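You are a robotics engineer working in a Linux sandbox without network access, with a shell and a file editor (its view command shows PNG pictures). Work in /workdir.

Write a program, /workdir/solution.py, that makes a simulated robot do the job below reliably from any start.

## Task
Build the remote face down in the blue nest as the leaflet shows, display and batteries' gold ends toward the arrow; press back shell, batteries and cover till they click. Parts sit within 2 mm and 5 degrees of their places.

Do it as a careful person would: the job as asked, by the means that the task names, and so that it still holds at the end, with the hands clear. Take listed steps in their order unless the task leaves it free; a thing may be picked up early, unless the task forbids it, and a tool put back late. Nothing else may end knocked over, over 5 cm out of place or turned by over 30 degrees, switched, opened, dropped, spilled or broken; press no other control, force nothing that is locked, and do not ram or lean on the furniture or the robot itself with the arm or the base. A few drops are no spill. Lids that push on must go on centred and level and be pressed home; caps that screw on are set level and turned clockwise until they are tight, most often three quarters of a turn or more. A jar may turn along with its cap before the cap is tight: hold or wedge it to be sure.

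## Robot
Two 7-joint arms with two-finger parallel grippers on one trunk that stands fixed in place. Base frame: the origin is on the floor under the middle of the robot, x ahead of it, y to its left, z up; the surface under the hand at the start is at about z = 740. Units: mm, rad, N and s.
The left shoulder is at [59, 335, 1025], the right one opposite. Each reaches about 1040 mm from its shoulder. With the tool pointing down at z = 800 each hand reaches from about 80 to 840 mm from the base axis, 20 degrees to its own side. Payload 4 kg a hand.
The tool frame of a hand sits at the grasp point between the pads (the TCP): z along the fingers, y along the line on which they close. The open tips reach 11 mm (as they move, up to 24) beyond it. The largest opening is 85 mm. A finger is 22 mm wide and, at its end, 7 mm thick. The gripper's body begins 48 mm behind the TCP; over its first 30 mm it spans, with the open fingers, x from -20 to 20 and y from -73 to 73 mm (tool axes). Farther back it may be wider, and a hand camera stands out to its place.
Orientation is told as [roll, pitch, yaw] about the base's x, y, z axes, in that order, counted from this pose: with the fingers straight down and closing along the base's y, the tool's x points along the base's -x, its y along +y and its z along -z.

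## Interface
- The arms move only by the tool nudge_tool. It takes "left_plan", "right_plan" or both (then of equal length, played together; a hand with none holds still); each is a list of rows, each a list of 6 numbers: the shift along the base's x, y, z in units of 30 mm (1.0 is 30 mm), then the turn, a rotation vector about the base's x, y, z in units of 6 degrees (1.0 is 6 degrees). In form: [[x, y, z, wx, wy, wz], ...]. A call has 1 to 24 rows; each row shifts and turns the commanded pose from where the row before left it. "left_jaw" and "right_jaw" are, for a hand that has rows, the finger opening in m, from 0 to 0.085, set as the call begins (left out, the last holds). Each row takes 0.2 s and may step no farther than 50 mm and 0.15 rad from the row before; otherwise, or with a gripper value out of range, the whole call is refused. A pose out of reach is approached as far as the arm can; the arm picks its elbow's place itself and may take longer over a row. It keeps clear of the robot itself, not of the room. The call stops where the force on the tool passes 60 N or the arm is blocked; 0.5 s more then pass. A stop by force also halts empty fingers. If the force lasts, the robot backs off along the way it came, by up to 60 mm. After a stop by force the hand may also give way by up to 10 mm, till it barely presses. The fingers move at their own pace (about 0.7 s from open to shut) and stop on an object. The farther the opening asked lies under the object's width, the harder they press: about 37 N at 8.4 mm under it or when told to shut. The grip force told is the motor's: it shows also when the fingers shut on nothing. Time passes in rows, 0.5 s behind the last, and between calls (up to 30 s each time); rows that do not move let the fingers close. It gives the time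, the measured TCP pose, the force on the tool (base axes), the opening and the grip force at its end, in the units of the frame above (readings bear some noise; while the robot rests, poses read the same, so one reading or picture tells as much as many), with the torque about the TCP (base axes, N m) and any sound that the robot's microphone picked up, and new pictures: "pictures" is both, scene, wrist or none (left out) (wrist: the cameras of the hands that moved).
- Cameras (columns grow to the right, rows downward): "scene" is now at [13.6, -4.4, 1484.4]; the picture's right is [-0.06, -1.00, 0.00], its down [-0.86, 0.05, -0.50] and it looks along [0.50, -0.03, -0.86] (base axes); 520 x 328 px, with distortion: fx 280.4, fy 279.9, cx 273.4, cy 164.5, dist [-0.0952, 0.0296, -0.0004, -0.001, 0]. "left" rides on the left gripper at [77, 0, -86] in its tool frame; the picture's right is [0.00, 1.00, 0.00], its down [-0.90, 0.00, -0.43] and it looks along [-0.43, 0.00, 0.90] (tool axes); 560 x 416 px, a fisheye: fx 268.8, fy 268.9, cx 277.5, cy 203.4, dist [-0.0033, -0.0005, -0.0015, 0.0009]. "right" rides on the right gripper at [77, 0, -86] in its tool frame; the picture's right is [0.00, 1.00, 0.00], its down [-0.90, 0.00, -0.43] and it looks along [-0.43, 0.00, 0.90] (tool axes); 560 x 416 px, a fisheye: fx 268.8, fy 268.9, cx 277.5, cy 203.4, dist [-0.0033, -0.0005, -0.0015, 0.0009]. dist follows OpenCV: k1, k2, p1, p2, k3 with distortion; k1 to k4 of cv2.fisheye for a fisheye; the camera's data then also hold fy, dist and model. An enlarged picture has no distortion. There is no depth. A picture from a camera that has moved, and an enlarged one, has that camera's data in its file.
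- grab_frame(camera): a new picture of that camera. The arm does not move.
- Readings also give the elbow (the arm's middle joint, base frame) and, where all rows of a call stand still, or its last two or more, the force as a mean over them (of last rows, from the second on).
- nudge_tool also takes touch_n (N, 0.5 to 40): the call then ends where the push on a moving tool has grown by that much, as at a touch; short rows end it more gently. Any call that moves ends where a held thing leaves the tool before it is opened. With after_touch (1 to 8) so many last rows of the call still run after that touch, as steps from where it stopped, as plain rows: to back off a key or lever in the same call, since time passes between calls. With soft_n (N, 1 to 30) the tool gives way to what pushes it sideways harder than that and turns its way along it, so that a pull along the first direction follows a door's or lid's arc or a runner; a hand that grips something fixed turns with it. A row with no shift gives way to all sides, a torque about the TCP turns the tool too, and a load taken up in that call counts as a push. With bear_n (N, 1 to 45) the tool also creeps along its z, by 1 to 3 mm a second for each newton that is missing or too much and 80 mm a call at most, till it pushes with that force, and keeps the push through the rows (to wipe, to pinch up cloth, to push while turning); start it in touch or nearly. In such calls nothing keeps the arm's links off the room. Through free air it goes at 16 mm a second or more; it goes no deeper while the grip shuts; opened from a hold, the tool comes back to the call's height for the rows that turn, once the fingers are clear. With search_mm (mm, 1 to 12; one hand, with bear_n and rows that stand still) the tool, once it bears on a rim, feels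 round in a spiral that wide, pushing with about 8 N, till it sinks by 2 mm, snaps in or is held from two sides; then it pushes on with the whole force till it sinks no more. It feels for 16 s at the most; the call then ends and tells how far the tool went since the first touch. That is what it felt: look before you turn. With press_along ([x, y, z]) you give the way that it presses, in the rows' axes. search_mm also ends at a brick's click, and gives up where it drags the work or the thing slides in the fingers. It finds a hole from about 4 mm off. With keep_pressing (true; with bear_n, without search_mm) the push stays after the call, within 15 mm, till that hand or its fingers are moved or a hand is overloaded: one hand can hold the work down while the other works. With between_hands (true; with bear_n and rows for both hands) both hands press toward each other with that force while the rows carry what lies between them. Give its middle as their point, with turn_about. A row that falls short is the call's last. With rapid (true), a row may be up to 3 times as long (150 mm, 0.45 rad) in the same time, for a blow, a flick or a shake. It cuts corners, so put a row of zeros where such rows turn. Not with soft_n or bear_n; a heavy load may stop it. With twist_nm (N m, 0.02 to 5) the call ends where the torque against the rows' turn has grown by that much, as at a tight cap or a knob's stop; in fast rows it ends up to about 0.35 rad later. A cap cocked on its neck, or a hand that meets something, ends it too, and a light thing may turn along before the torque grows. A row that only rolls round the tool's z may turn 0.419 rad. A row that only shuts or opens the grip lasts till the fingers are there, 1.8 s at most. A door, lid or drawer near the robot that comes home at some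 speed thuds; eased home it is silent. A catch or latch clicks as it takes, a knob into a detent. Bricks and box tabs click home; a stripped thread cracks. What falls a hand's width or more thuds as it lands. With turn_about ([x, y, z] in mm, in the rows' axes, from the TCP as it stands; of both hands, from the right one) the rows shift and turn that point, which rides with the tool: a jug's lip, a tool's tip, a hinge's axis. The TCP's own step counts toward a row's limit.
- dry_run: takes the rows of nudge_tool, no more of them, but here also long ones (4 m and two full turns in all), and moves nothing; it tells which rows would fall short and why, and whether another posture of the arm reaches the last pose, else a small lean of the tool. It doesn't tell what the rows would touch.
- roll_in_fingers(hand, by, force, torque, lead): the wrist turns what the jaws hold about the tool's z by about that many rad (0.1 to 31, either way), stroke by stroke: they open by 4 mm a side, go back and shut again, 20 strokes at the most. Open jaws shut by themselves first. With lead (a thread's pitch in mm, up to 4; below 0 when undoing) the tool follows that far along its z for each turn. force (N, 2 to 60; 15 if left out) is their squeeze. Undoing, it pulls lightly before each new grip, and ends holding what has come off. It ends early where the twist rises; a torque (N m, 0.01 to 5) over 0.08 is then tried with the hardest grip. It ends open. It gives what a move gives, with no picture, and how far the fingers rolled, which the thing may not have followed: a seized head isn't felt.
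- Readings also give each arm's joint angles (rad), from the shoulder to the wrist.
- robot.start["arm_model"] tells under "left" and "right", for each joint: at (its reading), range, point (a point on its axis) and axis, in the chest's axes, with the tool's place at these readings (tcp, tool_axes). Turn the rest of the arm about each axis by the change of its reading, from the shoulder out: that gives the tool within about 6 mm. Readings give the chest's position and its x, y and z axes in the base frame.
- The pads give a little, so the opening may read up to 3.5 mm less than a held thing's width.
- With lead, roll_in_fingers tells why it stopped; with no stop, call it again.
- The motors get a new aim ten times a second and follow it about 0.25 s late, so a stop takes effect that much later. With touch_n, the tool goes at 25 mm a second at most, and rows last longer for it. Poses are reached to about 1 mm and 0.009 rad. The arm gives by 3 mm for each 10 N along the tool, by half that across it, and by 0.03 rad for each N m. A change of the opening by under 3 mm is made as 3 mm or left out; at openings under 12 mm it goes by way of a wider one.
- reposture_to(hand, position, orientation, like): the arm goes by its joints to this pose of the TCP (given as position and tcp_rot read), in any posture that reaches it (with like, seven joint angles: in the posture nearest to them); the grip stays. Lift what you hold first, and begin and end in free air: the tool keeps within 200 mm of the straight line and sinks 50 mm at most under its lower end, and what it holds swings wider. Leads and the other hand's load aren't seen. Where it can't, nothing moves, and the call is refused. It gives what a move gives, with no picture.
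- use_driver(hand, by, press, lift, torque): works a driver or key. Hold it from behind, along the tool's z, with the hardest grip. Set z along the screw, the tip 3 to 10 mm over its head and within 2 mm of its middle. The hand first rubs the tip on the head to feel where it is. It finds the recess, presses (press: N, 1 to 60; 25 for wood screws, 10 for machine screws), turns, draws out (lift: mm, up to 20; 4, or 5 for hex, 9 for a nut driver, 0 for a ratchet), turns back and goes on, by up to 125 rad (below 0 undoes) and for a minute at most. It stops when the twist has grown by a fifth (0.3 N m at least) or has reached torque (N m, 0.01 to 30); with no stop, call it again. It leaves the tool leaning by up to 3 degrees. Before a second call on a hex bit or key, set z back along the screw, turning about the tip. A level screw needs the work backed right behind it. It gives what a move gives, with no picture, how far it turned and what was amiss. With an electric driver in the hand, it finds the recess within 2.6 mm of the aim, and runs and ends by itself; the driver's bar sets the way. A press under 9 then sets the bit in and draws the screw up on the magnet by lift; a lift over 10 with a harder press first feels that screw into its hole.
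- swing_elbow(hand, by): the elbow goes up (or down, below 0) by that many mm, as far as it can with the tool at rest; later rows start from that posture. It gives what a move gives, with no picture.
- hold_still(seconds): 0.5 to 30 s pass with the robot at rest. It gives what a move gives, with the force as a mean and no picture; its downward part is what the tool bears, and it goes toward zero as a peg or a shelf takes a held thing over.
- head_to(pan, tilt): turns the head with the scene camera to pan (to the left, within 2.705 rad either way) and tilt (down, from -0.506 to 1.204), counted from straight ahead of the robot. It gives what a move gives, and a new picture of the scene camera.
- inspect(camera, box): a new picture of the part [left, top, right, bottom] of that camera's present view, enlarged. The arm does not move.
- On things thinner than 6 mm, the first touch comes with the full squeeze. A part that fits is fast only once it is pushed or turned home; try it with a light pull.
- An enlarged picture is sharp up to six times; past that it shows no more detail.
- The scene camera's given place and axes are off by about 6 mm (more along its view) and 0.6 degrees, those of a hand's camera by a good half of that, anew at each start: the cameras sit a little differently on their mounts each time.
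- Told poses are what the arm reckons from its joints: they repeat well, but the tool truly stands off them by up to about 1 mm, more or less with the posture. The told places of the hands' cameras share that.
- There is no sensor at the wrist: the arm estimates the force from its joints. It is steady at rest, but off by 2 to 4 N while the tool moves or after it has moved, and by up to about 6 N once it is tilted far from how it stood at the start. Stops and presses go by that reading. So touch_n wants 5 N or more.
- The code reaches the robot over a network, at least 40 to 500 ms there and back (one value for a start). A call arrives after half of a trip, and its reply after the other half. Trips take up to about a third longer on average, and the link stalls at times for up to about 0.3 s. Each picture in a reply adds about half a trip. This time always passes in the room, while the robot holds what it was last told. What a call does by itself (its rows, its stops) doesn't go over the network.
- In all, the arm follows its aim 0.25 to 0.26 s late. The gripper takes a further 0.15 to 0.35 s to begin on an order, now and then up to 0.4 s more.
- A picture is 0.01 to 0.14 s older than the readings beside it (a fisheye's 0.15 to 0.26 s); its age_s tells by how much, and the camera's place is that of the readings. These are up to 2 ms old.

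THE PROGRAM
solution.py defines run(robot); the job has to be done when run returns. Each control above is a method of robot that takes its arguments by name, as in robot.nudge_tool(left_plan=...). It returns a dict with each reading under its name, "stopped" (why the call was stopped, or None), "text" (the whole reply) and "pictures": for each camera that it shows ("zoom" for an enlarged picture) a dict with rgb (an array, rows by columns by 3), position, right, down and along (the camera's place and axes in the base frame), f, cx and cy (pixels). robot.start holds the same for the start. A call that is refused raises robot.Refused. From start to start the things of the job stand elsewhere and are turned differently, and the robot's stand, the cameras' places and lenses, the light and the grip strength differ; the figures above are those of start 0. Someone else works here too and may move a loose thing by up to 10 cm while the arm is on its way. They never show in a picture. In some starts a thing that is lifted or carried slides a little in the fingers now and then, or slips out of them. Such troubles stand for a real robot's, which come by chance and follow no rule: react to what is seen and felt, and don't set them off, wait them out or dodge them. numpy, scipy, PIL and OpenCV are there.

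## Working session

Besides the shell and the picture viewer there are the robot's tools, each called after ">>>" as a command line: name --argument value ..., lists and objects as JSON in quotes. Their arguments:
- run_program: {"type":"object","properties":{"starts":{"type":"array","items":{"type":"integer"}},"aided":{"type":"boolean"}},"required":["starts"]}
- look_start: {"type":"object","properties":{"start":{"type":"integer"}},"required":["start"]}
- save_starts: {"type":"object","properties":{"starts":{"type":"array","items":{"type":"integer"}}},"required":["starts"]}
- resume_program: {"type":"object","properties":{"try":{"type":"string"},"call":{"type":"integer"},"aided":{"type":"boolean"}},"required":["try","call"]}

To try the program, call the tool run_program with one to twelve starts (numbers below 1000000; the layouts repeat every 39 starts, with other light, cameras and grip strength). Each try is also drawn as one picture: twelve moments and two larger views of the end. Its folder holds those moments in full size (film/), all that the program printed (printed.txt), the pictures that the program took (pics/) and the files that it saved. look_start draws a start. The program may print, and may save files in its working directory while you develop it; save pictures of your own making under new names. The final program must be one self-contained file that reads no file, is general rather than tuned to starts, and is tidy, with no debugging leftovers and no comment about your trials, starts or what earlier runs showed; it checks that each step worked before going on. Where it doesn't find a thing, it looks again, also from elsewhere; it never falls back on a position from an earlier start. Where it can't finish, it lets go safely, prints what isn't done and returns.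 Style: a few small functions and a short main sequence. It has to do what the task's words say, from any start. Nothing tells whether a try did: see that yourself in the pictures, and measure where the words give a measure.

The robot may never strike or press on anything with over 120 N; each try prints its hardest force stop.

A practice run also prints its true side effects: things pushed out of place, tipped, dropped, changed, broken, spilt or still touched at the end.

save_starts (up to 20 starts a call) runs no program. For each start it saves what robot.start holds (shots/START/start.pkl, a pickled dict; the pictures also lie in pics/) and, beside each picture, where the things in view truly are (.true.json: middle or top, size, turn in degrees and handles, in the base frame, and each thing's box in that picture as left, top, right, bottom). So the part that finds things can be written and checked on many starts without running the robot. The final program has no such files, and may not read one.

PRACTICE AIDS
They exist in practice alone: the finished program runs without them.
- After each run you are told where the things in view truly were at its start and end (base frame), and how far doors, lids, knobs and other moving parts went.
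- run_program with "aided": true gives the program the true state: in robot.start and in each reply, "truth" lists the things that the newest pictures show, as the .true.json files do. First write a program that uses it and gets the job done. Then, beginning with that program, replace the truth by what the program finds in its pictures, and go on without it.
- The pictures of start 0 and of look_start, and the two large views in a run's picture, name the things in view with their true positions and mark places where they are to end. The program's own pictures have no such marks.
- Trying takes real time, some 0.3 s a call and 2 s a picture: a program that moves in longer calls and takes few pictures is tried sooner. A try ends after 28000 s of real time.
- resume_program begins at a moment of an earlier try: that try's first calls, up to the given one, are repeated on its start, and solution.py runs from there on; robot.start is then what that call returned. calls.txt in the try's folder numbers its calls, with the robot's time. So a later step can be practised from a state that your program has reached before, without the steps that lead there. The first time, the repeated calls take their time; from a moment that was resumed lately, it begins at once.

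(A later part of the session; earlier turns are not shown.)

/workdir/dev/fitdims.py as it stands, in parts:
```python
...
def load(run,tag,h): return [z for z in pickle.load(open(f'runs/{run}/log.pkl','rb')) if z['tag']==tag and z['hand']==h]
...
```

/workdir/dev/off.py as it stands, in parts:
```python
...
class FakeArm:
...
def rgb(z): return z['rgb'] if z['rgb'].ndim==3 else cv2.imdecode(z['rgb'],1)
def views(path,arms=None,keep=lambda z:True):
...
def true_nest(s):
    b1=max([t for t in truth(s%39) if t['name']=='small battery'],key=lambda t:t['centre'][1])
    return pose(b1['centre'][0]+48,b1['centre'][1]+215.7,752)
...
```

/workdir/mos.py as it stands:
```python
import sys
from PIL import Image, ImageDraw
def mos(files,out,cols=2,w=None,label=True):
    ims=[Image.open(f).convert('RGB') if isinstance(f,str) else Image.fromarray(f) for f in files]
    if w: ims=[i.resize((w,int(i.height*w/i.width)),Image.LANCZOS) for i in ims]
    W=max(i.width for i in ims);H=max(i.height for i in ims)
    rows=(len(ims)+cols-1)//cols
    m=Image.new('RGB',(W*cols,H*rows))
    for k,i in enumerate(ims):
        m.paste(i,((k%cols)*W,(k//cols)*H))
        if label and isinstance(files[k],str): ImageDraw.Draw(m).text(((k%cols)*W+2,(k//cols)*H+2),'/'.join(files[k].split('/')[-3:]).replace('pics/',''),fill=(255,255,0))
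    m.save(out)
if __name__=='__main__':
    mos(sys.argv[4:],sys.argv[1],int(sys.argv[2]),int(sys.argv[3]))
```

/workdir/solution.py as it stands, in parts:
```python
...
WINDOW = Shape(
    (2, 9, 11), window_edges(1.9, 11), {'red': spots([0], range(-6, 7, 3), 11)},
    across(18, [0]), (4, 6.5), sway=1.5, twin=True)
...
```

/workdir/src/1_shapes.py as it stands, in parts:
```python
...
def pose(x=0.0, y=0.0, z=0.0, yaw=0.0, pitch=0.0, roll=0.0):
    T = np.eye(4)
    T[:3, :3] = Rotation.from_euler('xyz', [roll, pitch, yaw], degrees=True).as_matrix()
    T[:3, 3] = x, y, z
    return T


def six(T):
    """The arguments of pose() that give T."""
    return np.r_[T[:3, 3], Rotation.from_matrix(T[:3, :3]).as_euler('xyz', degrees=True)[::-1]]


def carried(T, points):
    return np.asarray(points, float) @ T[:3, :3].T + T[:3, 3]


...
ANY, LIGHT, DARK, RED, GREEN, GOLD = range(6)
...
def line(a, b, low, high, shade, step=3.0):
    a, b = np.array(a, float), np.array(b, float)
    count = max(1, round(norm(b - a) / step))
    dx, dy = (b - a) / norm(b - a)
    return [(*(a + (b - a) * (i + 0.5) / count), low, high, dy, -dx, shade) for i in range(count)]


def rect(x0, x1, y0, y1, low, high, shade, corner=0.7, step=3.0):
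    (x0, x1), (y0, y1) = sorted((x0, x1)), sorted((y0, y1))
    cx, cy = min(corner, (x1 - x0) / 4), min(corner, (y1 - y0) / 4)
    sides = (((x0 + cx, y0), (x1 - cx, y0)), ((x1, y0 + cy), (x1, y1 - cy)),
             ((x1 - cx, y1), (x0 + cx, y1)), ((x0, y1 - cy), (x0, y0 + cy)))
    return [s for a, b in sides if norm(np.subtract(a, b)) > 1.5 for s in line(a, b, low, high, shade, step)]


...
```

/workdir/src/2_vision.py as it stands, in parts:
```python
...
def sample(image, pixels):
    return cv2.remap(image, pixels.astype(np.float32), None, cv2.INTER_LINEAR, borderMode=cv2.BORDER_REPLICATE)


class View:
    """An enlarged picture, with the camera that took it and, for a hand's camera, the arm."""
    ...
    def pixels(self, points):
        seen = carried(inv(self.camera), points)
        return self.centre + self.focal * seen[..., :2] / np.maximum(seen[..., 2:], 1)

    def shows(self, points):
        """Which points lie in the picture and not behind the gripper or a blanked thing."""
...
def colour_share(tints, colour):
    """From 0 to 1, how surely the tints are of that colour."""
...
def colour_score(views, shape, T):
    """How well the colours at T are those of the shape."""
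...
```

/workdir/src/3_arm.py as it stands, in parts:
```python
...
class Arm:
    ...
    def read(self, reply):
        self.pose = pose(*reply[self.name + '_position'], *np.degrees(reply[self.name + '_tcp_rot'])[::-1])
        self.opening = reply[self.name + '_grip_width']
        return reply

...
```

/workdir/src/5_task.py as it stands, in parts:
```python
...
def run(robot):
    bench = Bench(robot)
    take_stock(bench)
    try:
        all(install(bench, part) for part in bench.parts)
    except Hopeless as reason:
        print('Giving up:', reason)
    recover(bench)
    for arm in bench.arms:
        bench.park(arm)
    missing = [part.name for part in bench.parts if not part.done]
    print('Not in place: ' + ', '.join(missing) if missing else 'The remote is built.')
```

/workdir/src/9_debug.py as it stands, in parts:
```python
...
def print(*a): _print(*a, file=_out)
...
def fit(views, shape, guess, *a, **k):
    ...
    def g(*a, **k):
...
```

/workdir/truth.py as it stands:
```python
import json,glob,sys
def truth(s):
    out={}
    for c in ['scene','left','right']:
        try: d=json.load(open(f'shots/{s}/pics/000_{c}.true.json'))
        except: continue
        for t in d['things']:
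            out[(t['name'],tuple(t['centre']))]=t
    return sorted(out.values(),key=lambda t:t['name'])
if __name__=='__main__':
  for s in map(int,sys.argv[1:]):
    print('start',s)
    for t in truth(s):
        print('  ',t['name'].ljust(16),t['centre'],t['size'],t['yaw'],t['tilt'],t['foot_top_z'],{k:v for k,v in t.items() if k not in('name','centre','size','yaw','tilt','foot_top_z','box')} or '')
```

```bash
cd /workdir && python - <<'E'
from mos import mos
import cv2,pickle,numpy as np
ims=[]
for s in (22,8,31,29,1,17):
    st=pickle.load(open(f'/workdir/shots/{s}/start.pkl','rb'))
    im=st['pictures']['scene']['rgb'].copy()
    im=cv2.resize(im[:230,90:470],None,fx=2,fy=2,interpolation=cv2.INTER_CUBIC)
    im=np.clip(im*(240/np.percentile(im,99.5)),0,255).astype(np.uint8)
    cv2.putText(im,str(s),(5,25),0,1,(255,255,0),2); ims.append(im)
mos(ims,'/tmp/m.png',2,700)
E
cat dev/off.py
```

```text
"""offline helpers: load the real source without the task, and logged pictures as Views"""
import sys, glob, pickle, time
sys.path.insert(0,'/workdir')
for f in ('1_shapes','2_vision'): exec(open(f'/workdir/src/{f}.py').read())
from truth import truth
from mos import mos
np.set_printoptions(suppress=True,linewidth=200,precision=2)
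MOUNT=pose(-77,0,86); MOUNT[:3,:3]=np.array([[0,1,0],[.9026,0,.4305],[.4305,0,-.9026]]).T
class FakeArm:
    def __init__(s): s.mount=MOUNT; s.camera_error=np.eye(4); s.opening=85
def rgb(z): return z['rgb'] if z['rgb'].ndim==3 else cv2.imdecode(z['rgb'],1)
def views(path,arms=None,keep=lambda z:True):
    arms=arms or {'left':FakeArm(),'right':FakeArm()}; V=[]
    for z in pickle.load(open(path,'rb')):
        if not keep(z): continue
        a=arms.get(z.get('hand'))
        if a: a.opening=z.get('jaw',85); a.pose=camera_pose(z)@inv(MOUNT)
        z['rgb']=rgb(z)
        if 'cal' in z and a: a.pose=z['H']; a.camera_error=z['cal']
        v=View(z,a); v.z=z; V.append(v)
    return V,arms
def true_nest(s):
    b1=max([t for t in truth(s%39) if t['name']=='small battery'],key=lambda t:t['centre'][1])
    return pose(b1['centre'][0]+48,b1['centre'][1]+215.7,752)
def draw(v,items,reach=None):
    im=np.clip(v.rgb*(235/np.percentile(v.rgb,99.5)),0,255).astype(np.uint8).copy()
    for shape,T in items:
        P=carried(T,outline(shape,T,v.camera[:3,3])[0])
        for u in v.pixels(P[v.shows(P)]): cv2.circle(im,(int(u[0]*16),int(u[1]*16)),12,(255,0,0),-1,cv2.LINE_AA,4)
    return im
SH={'front shell':FRONT,'back shell':BACK,'rubber keypad':KEYPAD,'display':DISPLAY,'circuit board':BOARD,'battery cover':COVER,'infrared window':WINDOW,'small battery':BATTERY}
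```

View /tmp/m.png

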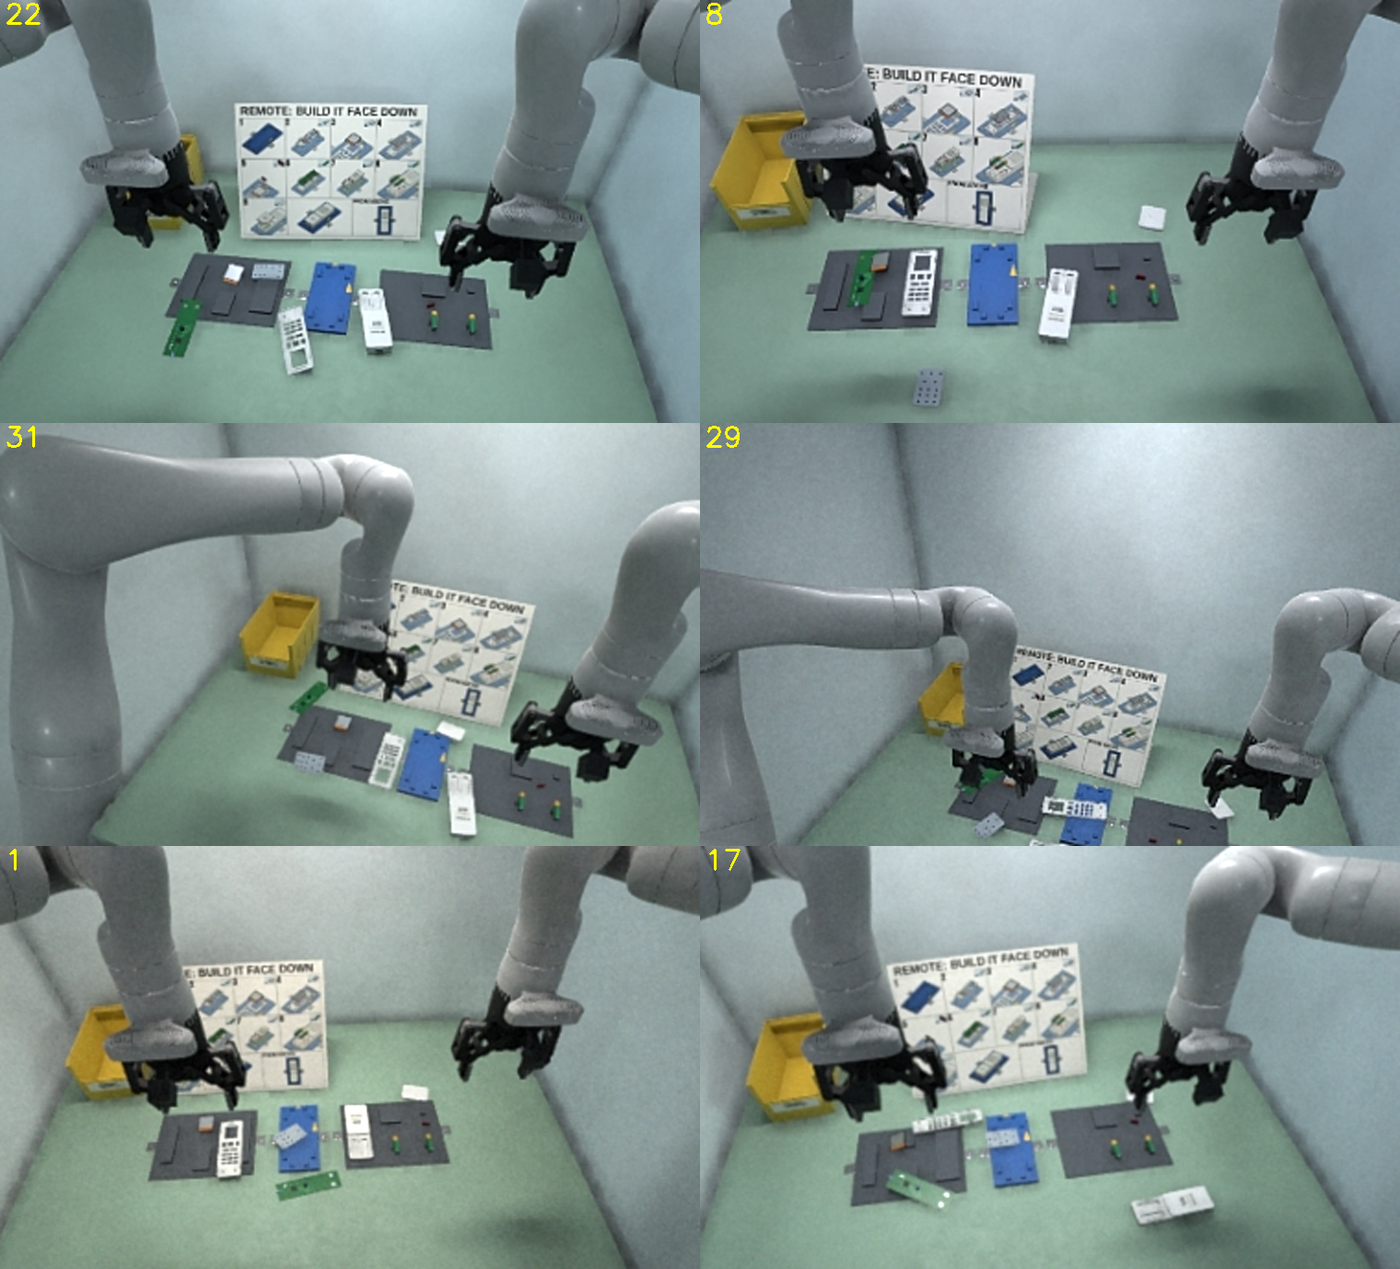

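```bash
cd /workdir && python - <<'E'
exec(open('/workdir/dev/off.py').read())
for s in range(39):
    for t in truth(s):
        if 'leaf' in t['name']: print(s,t,true_nest(s)[:2,3])
E
ls runs/021_start39 runs/021_start39/pics | head -30; ls -d runs/02[01]*
```

```text
2 {'name': 'leaflet', 'centre': [865.0, 55.0, 873.0], 'size': [420.0, 193.0, 265.0], 'yaw': -88.0, 'tilt': 0, 'foot_top_z': [740.0, 1005.0], 'box': [334, 245, 579, 457]} [625.    9.7]
7 {'name': 'leaflet', 'centre': [884.0, -68.0, 873.0], 'size': [420.0, 193.0, 265.0], 'yaw': -103.0, 'tilt': 0, 'foot_top_z': [740.0, 1005.0], 'box': [214, 255, 472, 448]} [625.   59.7]
8 {'name': 'leaflet', 'centre': [879.0, 190.0, 873.0], 'size': [420.0, 193.0, 265.0], 'yaw': -100.0, 'tilt': 0, 'foot_top_z': [740.0, 1005.0], 'box': [353, 254, 566, 450]} [625.   59.7]
16 {'name': 'leaflet', 'centre': [874.0, 153.0, 873.0], 'size': [420.0, 193.0, 265.0], 'yaw': -84.0, 'tilt': 0, 'foot_top_z': [740.0, 1005.0], 'box': [329, 254, 576, 464]} [625.  109.7]
21 {'name': 'leaflet', 'centre': [859.0, 17.0, 873.0], 'size': [420.0, 193.0, 265.0], 'yaw': -83.0, 'tilt': 0, 'foot_top_z': [740.0, 1005.0], 'box': [267, 253, 493, 443]} [625.   59.7]
23 {'name': 'leaflet', 'centre': [846.0, 22.0, 873.0], 'size': [420.0, 193.0, 265.0], 'yaw': -90.0, 'tilt': 0, 'foot_top_z': [740.0, 1005.0], 'box': [332, 245, 579, 459]} [625.  -40.3]
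31 {'name': 'leaflet', 'centre': [889.0, 61.0, 873.0], 'size': [420.0, 193.0, 265.0], 'yaw': -90.0, 'tilt': 0, 'foot_top_z': [740.0, 1005.0], 'box': [278, 286, 485, 444]} [625.    9.7]
35 {'name': 'leaflet', 'centre': [869.0, 88.0, 873.0], 'size': [420.0, 193.0, 265.0], 'yaw': -84.0, 'tilt': 0, 'foot_top_z': [740.0, 1005.0], 'box': [275, 258, 519, 462]} [625.  159.7]
38 {'name': 'leaflet', 'centre': [847.0, -39.0, 873.0], 'size': [420.0, 193.0, 265.0], 'yaw': -91.0, 'tilt': 0, 'foot_top_z': [740.0, 1005.0], 'box': [238, 265, 488, 456]} [625.   59.7]
runs/021_start39:
calls.txt
film
film.png
log.pkl
pics
printed.txt
solution.py

runs/021_start39/pics:
000_left.json
000_left.png
000_right.json
000_right.png
000_scene.json
000_scene.png
003_zoom.json
003_zoom.png
006_zoom.json
006_zoom.png
008_zoom.json
008_zoom.png
010_zoom.json
010_zoom.png
013_zoom.json
013_zoom.png
016_zoom.json
016_zoom.png
019_zoom.json
019_zoom.png
runs/020_start44
runs/020_start76
runs/021_start39
runs/021_start40
runs/021_start41
runs/021_start42
runs/021_start43
runs/021_start45
runs/021_start46
runs/021_start47
runs/021_start48
runs/021_start49
runs/021_start50
runs/021_start51
```

```bash
cd /workdir && grep -n -A4 "^WINDOW\|^FALLEN_WINDOW" runs/026_start30/solution.py | head -14; cat resid.py; cat /tmp/w2.py | head -40
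```

```text
194:WINDOW = Shape(
195-    (2, 9, 11), window_edges(2, 11), {'red': spots([0], range(-6, 7, 3), 7)},
196-    across(18, [0]), (4, 6.5), sway=1.5, twin=True)
197:FALLEN_WINDOW = Shape(
198-    (5.5, 9, 4), window_edges(5.5, 4, 0.8), {'red': spots((-3, 3), (-6, 0, 6), 3)},
199-    across(18, [0]), (0.2, 0.8), sway=1.5, twin=True)
200-BOARD = Shape(
201-    (69.5, 21.45, 1.2), board_edges(), {'green': spots((-42, -28, -14, 16, 44, 58), (-16, 8, 16), 1.2)},
"""resid.py SHAPE who-filter RUN.. : residuals per edge group over logged stereo fits"""
import sys,pickle
exec(open('/workdir/dev/off.py').read())
name,whof=sys.argv[1:3]; sh=globals()[name]
def V(z):
    z=dict(z); z['rgb']=rgb(z); a=FakeArm(); a.camera_error=z['cal']; a.opening=z['jaw']; a.pose=z['H']; return View(z,a)
E_=sh.edges; key=[(round(e[2],1),round(e[3],1),int(e[6]),)+((round(e[4]),round(e[5]),round(e[0]*abs(e[4])+e[1]*abs(e[5]),1)) if min(abs(e[4]),abs(e[5]))<1e-6 and (i and (E_[i-1,4:6]==e[4:6]).all() or i+1<len(E_) and (E_[i+1,4:6]==e[4:6]).all()) else ('round',)) for i,e in enumerate(E_)]
G={}; Q=[]
for run in sys.argv[3:]:
  for f in glob.glob(f'runs/{run}/log.pkl'):
    L=pickle.load(open(f,'rb')); seen=set()
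    for i,z in enumerate(L):
        F=[f for f in z['fits'] if f[1]==name and f[0]==whof]
        if not F or i in seen: continue
        who,n,T,q,g=max(F,key=lambda f:f[3])
        if q<.5: continue
        idx=[j for j in (i,i+1) if j<len(L) and any(np.array_equal(f[2],T) for f in L[j]['fits'])]; seen|=set(idx)
        W=[V(L[j]) for j in idx]; T,q2=fit(W,sh,T,(1.2,.7,.5),(3,3,3 if len(W)>1 else .3,3,sh.sway,sh.sway)); Q.append(f'{q:.2f}>{q2:.2f}')
        for v in W:
            m=match(v,sh,T,1.0); sel=[np.argmin(norm(E_[:,:2]-p[:2],axis=1)) for p in m[0]] if not sh.rolls else np.where(v.shows(carried(T,outline(sh,T,v.camera[:3,3])[0])))[0]
            if not len(m[0]): continue
            r=misses(v,T,m); eye=carried(inv(T),v.camera[:3,3])
            for k,ri,w in zip(sel,r,m[3]):
                s=(E_[k,4:6]@(eye[:2]-E_[k,:2]))/eye[2]
                G.setdefault(key[k],[]).append((s,ri,w))
print(*Q[:24])
for k,a in G.items():
    a=np.array(a); o=[]
    for lo,hi in ((-9,-.3),(-.3,0),(0,.3),(.3,9)):
        b=a[(a[:,0]>lo)&(a[:,0]<=hi)&(a[:,2]>.5)]
        o.append(f'{np.median(b[:,1]):5.2f}±{np.median(abs(b[:,1]-np.median(b[:,1]))):.2f}' if len(b)>4 else ' '*10)
    if len(a)>int(__import__('os').environ.get('MIN',0)): print(str(k).replace('np.float64','').replace('(','').replace(')','').ljust(34),f'w{a[:,2].mean():.2f}',' '.join(o))
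exec(open('/workdir/dev/off.py').read())
def V(z):
    z=dict(z); z['rgb']=rgb(z); a=FakeArm(); a.camera_error=z['cal']; a.opening=z['jaw']; a.pose=z['H']; return View(z,a)
def crop(v,shape,T,mm=36,w=380):
    c=v.pixels(T[:3,3]); r=mm/2*v.focal/carried(inv(v.camera),T[:3,3])[2]; k=w/2/r
    im=cv2.warpAffine(np.clip((v.rgb/np.percentile(v.rgb,99.5))**1.*245,0,255).astype(np.uint8),np.float32([[k,0,w/2-k*c[0]],[0,k,w/2-k*c[1]]]),(w,w),flags=cv2.INTER_CUBIC)
    P=carried(T,outline(shape,T,v.camera[:3,3])[0])
    for u in (v.pixels(P[v.shows(P)])-c)*k+w/2: cv2.circle(im,(int(u[0]*16),int(u[1]*16)),16,(0,255,255),-1,cv2.LINE_AA,4)
    return im
L=pickle.load(open('runs/026_start30/log.pkl','rb')); W=[V(L[47]),V(L[48])]
S=[f for f in L[47]['fits'] if f[0]=='follow_shell'][0][2]@pose(72.3,0,2)
TOP=Shape(WINDOW.size,rect(-1.9,1.9,-8.9,8.9,11,11,ANY,1,.8))
out=[crop(v,TOP,S) for v in W]
for sh in (TOP,WINDOW):
  for R,D in (((1.2,.7,.5),(1,1,1,2,3,1)),((2,1.2,.7,.5),(5,5,5,8,1.5,1.5))):
    T,q=fit(W,sh,S,R,D); print(q,six(inv(S)@T))
out+=[crop(v,TOP,T) for v in W]
mos(out,'/tmp/m.png',4,380)
```

```bash
cd /workdir && cat > /tmp/leaf.py <<'E'
exec(open('/workdir/dev/off.py').read())
def find_leaflet(nest, views):
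    feet = [nest @ pose(x, y, -12, yaw) for x in range(90, 215, 7) for y in range(-180, 181, 12) for yaw in range(-21, 22, 3)]
    rim = np.array([(0, y, 1, 0) for y in range(-200, 201, 20)] + [(s, 210 * side, 0, -side) for s in range(10, 150, 15) for side in (1, -1)])
    def white(inset):
        along, y = (rim[:, :2] + inset * rim[:, 2:]).T
        points = np.c_[np.maximum(0.45 * along, along.clip(max=0)) * (along>0) + along.clip(max=0), y, 0.89 * along.clip(0)]
        P = np.array([carried(T, points) for T in feet])
        return sum(sample(colour_share(v.tints, 'white'), v.pixels(P)) * v.shows(P) for v in views), sum(v.shows(P) for v in views)
    (a, na), (b, nb) = white(6), white(-7)
    score = (a / np.maximum(na, 1) - b / np.maximum(nb, 1)).mean(1)
    return score.max(), feet[score.argmax()]
ims=[]
for run in sorted(glob.glob('/workdir/runs/02[01]_start*')):
    s=int(run.split('start')[1]); V,_=views(run+'/log.pkl'); n=true_nest(s)
    t0=time.time(); q,T=find_leaflet(n,V[1:])
    tr=[t for t in truth(s%39) if t['name']=='leaflet']
    ref=six(inv(n)@pose(*tr[0]['centre'][:2],740,tr[0]['yaw']+90)@pose(-96.5))[:4] if tr else ''
    print(s,round(q,2),six(inv(n)@T)[:4],ref,round(time.time()-t0,1))
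    v=V[0]; im=v.rgb.copy()
    C=carried(T,[(0,-210,0),(0,210,0),(135,210,265),(135,-210,265)])
    cv2.polylines(im,[v.pixels(C).astype(np.int32)],True,(255,0,0),1); ims.append(im)
mos(ims[:8],'/tmp/m.png',4,400)
E
python /tmp/leaf.py
```

```text
44 0.64 [181. -84. -12.   9.]  1.9
76 0.76 [188. -36. -12.   0.]  1.7
39 0.83 [160. -60. -12.  -3.]  1.7
40 0.85 [160. 132. -12.   0.]  1.7
41 0.72 [153.  36. -12.   3.] [143.56  41.93 -12.     2.  ] 1.9
42 0.76 [146. -12. -12.   3.]  1.7
43 0.59 [ 167. -108.  -12.    9.]  1.7
45 0.82 [153. -24. -12.   6.]  1.7
46 0.77 [ 160. -108.  -12.  -12.] [ 164.97 -105.99  -12.    -13.  ] 1.8
47 0.87 [160. 144. -12.  -9.] [158.97 147.06 -12.   -10.  ] 2.0
48 0.77 [195.  12. -12.  -3.]  1.8
49 0.7 [167. -24. -12.   6.]  1.8
50 0.6 [167.  12. -12.  -9.]  1.5
51 0.78 [160.  12. -12.   6.]  1.7
```

View /tmp/m.png

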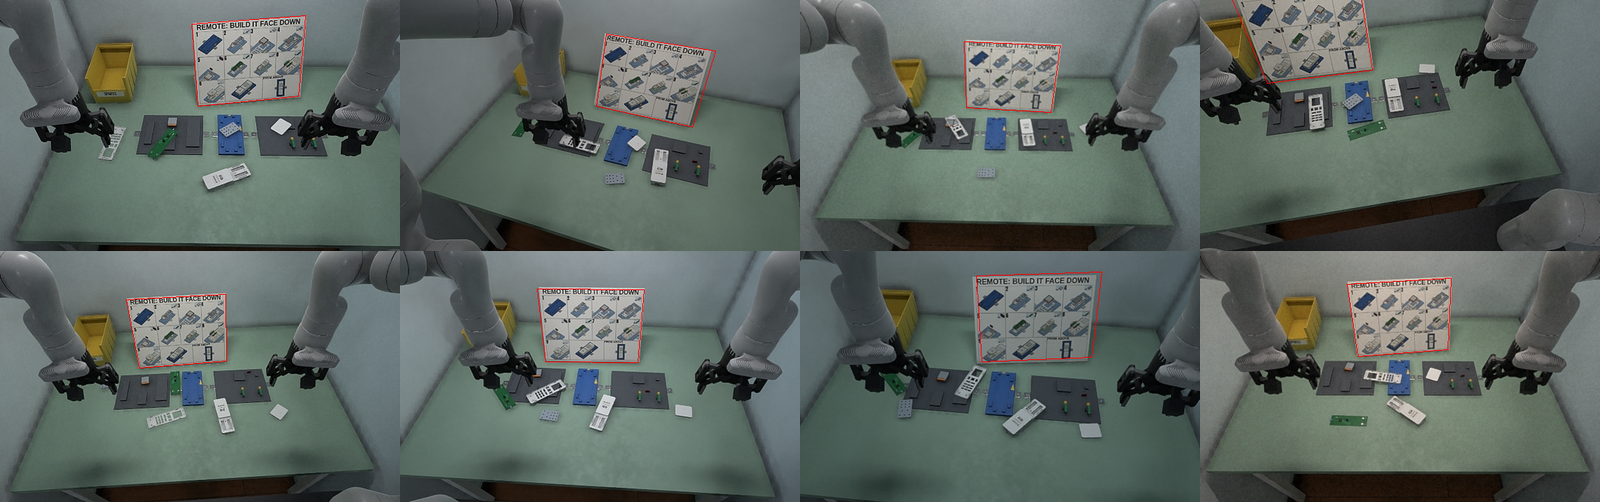

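```bash
cd /workdir && grep -n -A5 "^def window_edges" runs/026_start30/solution.py; for r in runs/02[2-6]*/ runs/034*/; do echo $r $(grep -c "WINDOW" $r/dbg.txt 2>/dev/null); done
```

```text
126:def window_edges(half, height, bevel=0.0):
127-    found = []
128-    for side in (1, -1):
129-        found += line((half * side, -8 * side), (half * side, 8 * side), 0, height, RED, 1.5)
130-        found += line(((half - 1) * side, 9 * side), ((1 - half) * side, 9 * side), bevel, height - bevel, RED, half / 8)
131-    return found
runs/022_start0/
runs/022_start11/
runs/022_start16/
runs/022_start28/
runs/022_start36/
runs/022_start7/
runs/023_start30/ 1
runs/024_start30/ 99
runs/025_start2/ 34
runs/025_start26/ 7
runs/025_start30/ 32
runs/026_start0/ 1
runs/026_start11/ 1
runs/026_start2/ 78
runs/026_start30/ 77
runs/034_start2/ 113
runs/034_start25/ 61
runs/034_start30/ 99
```

```bash
cd /workdir && cat > /tmp/w3.py <<'E'
exec(open('/workdir/dev/off.py').read())
def V(z):
    z=dict(z); z['rgb']=rgb(z); a=FakeArm(); a.camera_error=z['cal']; a.opening=z['jaw']; a.pose=z['H']; return View(z,a)
def sil(half,height,bevel=0.0):
    found=[]
    for side in (1,-1):
        found += line((half * side, -8 * side), (half * side, 8 * side), 0, height, RED, 1.5)
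        found += line(((half - 1) * side, 9 * side), ((1 - half) * side, 9 * side), bevel, height - bevel, RED, half / 8)
    return found
M={'sil':sil(2,11),'sil+top':sil(2,11)+rect(-1.9,1.9,-8.9,8.9,11,11,ANY,1,1.5),'cur':WINDOW.edges}
rng=np.random.default_rng(0)
for run in ('024_start30','025_start2','025_start30','026_start2','026_start30','034_start2','034_start30'):
    L=pickle.load(open(f'runs/{run}/log.pkl','rb'))
    i=next(i for i,z in enumerate(L) if 'locate infrared' in z['tag'] and any(f[1]=='WINDOW' for f in z['fits']) and not 'take_stock' in z['tag'])
    W=[V(L[i]),V(L[i+1])]; f=max([f for f in L[i]['fits'] if f[1]=='WINDOW'],key=lambda f:f[3]); g=f[4]
    print(run,'guess z',round(g[2,3],1))
    for k,e in M.items():
        sh=replace(WINDOW,edges=e,boxes=()); res=[]
        for j in range(10):
            G=g@pose(*rng.normal(0,[1,1,1.5,3])*(j>0))
            T,q=max((fit(W,sh,G,(*wide,1.2,.7,.5),(5,5,5,8,1.5,1.5)) for wide in ((),(4,3,2))),key=lambda f:f[1])
            res.append([*six(T)[:4],q])
        res=np.array(res); print('   ',k.ljust(8),np.median(res,0),'z range',res[:,2].min().round(1),res[:,2].max().round(1),'x',np.ptp(res[:,0]).round(1),'qmin',res[:,4].min().round(2))
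E
python /tmp/w3.py
```

```text
024_start30 guess z 742.2
    sil      [ 624.26 -226.19  744.38  161.17    0.82] z range 744.4 744.4 x 0.0 qmin 0.79
    sil+top  [ 623.93 -226.36  743.5   161.18    0.87] z range 743.4 743.7 x 0.2 qmin 0.85
    cur      [ 623.71 -225.99  742.31  160.77    0.89] z range 725.6 742.4 x 2.2 qmin 0.73
025_start2 guess z 742.9
    sil      [ 696.14 -254.18  743.68    7.78    0.91] z range 743.7 743.7 x 0.0 qmin 0.9
    sil+top  [ 696.14 -254.17  743.72    7.84    0.95] z range 743.7 743.7 x 0.0 qmin 0.94
    cur      [ 696.32 -254.01  744.04    7.69    0.99] z range 744.0 744.1 x 0.0 qmin 0.99
025_start30 guess z 743.5
    sil      [ 624.11 -226.02  744.57  -19.05    0.86] z range 744.5 744.6 x 0.1 qmin 0.86
    sil+top  [ 624.02 -226.    744.28  -19.14    0.92] z range 744.2 744.3 x 0.0 qmin 0.92
    cur      [ 623.85 -225.94  743.59  -19.2     0.96] z range 727.9 743.6 x 1.1 qmin 0.7
026_start2 guess z 743.5
    sil      [ 696.01 -254.37  743.7     7.7     0.97] z range 743.7 743.7 x 0.0 qmin 0.97
    sil+top  [ 696.01 -254.35  743.75    7.87    0.98] z range 743.7 743.8 x 0.0 qmin 0.98
    cur      [ 696.16 -254.19  744.1     7.81    0.98] z range 744.0 744.1 x 0.0 qmin 0.98
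026_start30 guess z 744.0
    sil      [ 624.08 -225.94  744.52  -18.79    0.87] z range 744.5 744.5 x 0.0 qmin 0.86
    sil+top  [ 624.   -225.94  744.22  -18.84    0.92] z range 744.2 744.2 x 0.0 qmin 0.92
    cur      [ 623.74 -225.9   743.2   -19.11    0.93] z range 743.2 743.2 x 0.0 qmin 0.93
034_start2 guess z 742.2
    sil      [ 696.22 -254.22  743.88    7.58    0.94] z range 743.8 743.9 x 0.0 qmin 0.93
    sil+top  [ 696.23 -254.19  743.95    7.62    0.95] z range 743.9 744.0 x 0.0 qmin 0.95
    cur      [ 696.41 -253.94  744.29    7.32    0.98] z range 734.7 744.3 x 0.6 qmin 0.48
034_start30 guess z 743.2
    sil      [ 624.03 -226.2   744.21  -19.09    0.76] z range 744.2 744.3 x 0.0 qmin 0.74
    sil+top  [ 623.55 -226.38  742.84  -18.98    0.82] z range 740.7 743.0 x 1.0 qmin 0.81
    cur      [ 623.35 -225.7   741.38  -19.3     0.9 ] z range 741.1 741.5 x 0.6 qmin 0.89
```

```bash
cd /workdir && cat > /tmp/w4.py <<'E'
exec(open('/workdir/dev/off.py').read())
def V(z):
    z=dict(z); z['rgb']=rgb(z); a=FakeArm(); a.camera_error=z['cal']; a.opening=z['jaw']; a.pose=z['H']; return View(z,a)
TOP=replace(WINDOW,edges=rect(-1.9,1.9,-8.9,8.9,11,11,ANY,1,.8),boxes=())
for run in ('024_start30','025_start2','025_start30','026_start2','026_start30','034_start2','034_start30'):
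    L=pickle.load(open(f'runs/{run}/log.pkl','rb')); done=set()
    for i,z in enumerate(L[:-1]):
        F=[f for f in z['fits'] if f[0]=='follow_shell']
        if not F or i in done or not any('WINDOW' in (f[1] or '') for f in z['fits']): continue
        done|={i,i+1}; W=[V(L[i]),V(L[i+1])]; S=F[0][2]@pose(72.3,0,2)
        old=max([f for f in z['fits'] if 'WINDOW' in (f[1] or '')],key=lambda f:f[3])
        T,q=max((fit(W,TOP,S,(*wide,1.2,.7,.5),(5,5,.3,8,1.5,1.5)) for wide in ((),(4,3,2))),key=lambda f:f[1])
        print(run,i,'old',old[1][:4],six(inv(S)@old[2])[:4].round(1),round(old[3],2),'new',six(inv(S)@T).round(1),round(q,2),round(colour_score(W,TOP,T),2))
E
python /tmp/w4.py
```

```text
024_start30 47 old FALL [-3.   0.1  2.7  0.8] 0.9 new [ 0.  -0.2 -0.1  0.6  0.  -0. ] 0.37 1.0
024_start30 58 old FALL [   2.2   -0.5    1.5 -179.9] 0.85 new [-2.9  0.7 -0.1 -2.6 -0.3  0.1] 0.43 0.86
024_start30 63 old FALL [  0.8   0.2   1.8 179.1] 0.87 new [ 2.3  1.3 -0.  -2.5  0.2  0. ] 0.43 1.0
024_start30 68 old FALL [  1.4  -0.4   1.5 179.2] 0.87 new [ 2.8  0.4 -0.1 -0.4  0.2 -0. ] 0.46 1.0
024_start30 73 old FALL [ 0.8  0.4  2.7 -0.7] 0.9 new [ 3.4  1.2 -0.1  2.9  0.1 -0.1] 0.38 1.0
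026_start2 44 old FALL [ -1.9  -0.4   2.  180. ] 0.79 new [ 0.3 -0.7 -0.1  6.1  0.1 -0.1] 0.36 1.0
026_start30 47 old WIND [  1.5  -0.8  -2.8 179.6] 0.6 new [ 0.4  0.9  0.1 -0.  -0.6 -0.2] 0.88 1.0
026_start30 52 old FALL [-2.6  0.2  2.5  0.7] 0.81 new [ 0.2  1.1 -0.  -5.7  0.1  0.2] 0.3 1.0
034_start2 44 old WIND [0.  0.3 1.1 0.4] 0.7 new [ 0.2  0.6  0.2  0.7 -0.3 -0. ] 0.78 1.0
034_start2 49 old WIND [   3.4    0.4   -3.5 -178.2] 0.67 new [ 0.5 -0.4 -0.1  2.7 -0.  -0.1] 0.68 1.0
034_start2 54 old WIND [  0.4   0.8  -2.3 179.2] 0.75 new [-0.2  0.2 -0.3 -2.   0.1  0.2] 0.75 1.0
034_start2 59 old WIND [  0.7   0.5  -1.9 179.4] 0.69 new [ 0.1  0.3 -0.5 -1.   0.1  0.2] 0.85 1.0
034_start2 64 old WIND [  2.5   1.2  -7.2 179.6] 0.57 new [-0.1 -0.5 -0.2 -0.2 -0.1  0.1] 0.56 1.0
034_start2 69 old WIND [ 13.4  -0.9  -8.6 176. ] 0.87 new [ 1.5  0.6 -0.2  0.9 -0.3 -0.2] 0.54 0.0
034_start2 74 old FALL [14.3 -0.2 -5.7 -0.2] 0.86 new [ 1.5  1.4 -0.3 -0.5 -0.1 -0.1] 0.59 0.0
034_start30 47 old WIND [-2.8  0.4  2.  -0.4] 0.73 new [ 1.5 -0.4  0.3  0.1  0.4  0.1] 0.56 0.0
034_start30 52 old WIND [ 0.2 -0.1 -1.2  0.1] 0.85 new [-0.7  0.  -0.1 -0.1 -0.   0. ] 0.95 1.0
034_start30 57 old WIND [ 0.5 -0.2 -1.2 -0.3] 0.87 new [-0.4 -0.2 -0.1 -0.4 -0.4  0. ] 0.96 1.0
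034_start30 62 old WIND [ 0.6 -0.4 -1.2 -0.5] 0.86 new [-0.3 -0.3 -0.1 -0.5 -0.6  0.1] 0.94 1.0
034_start30 67 old WIND [ 11.3  -2.  -15.2   1.5] 0.81 new [-0.5  0.5 -0.1 -2.8  0.1  0.1] 0.79 1.0
034_start30 70 old WIND [ 7.3 -2.3 -9.1  0.4] 0.86 new [-0.6  0.3 -0.1 -0.3 -0.3  0. ] 0.97 1.0
034_start30 75 old FALL [ 15.6   0.   -5.5 178. ] 0.74 new [ 1.2  1.7 -0.1  0.7 -0.5 -0.3] 0.59 0.0
```

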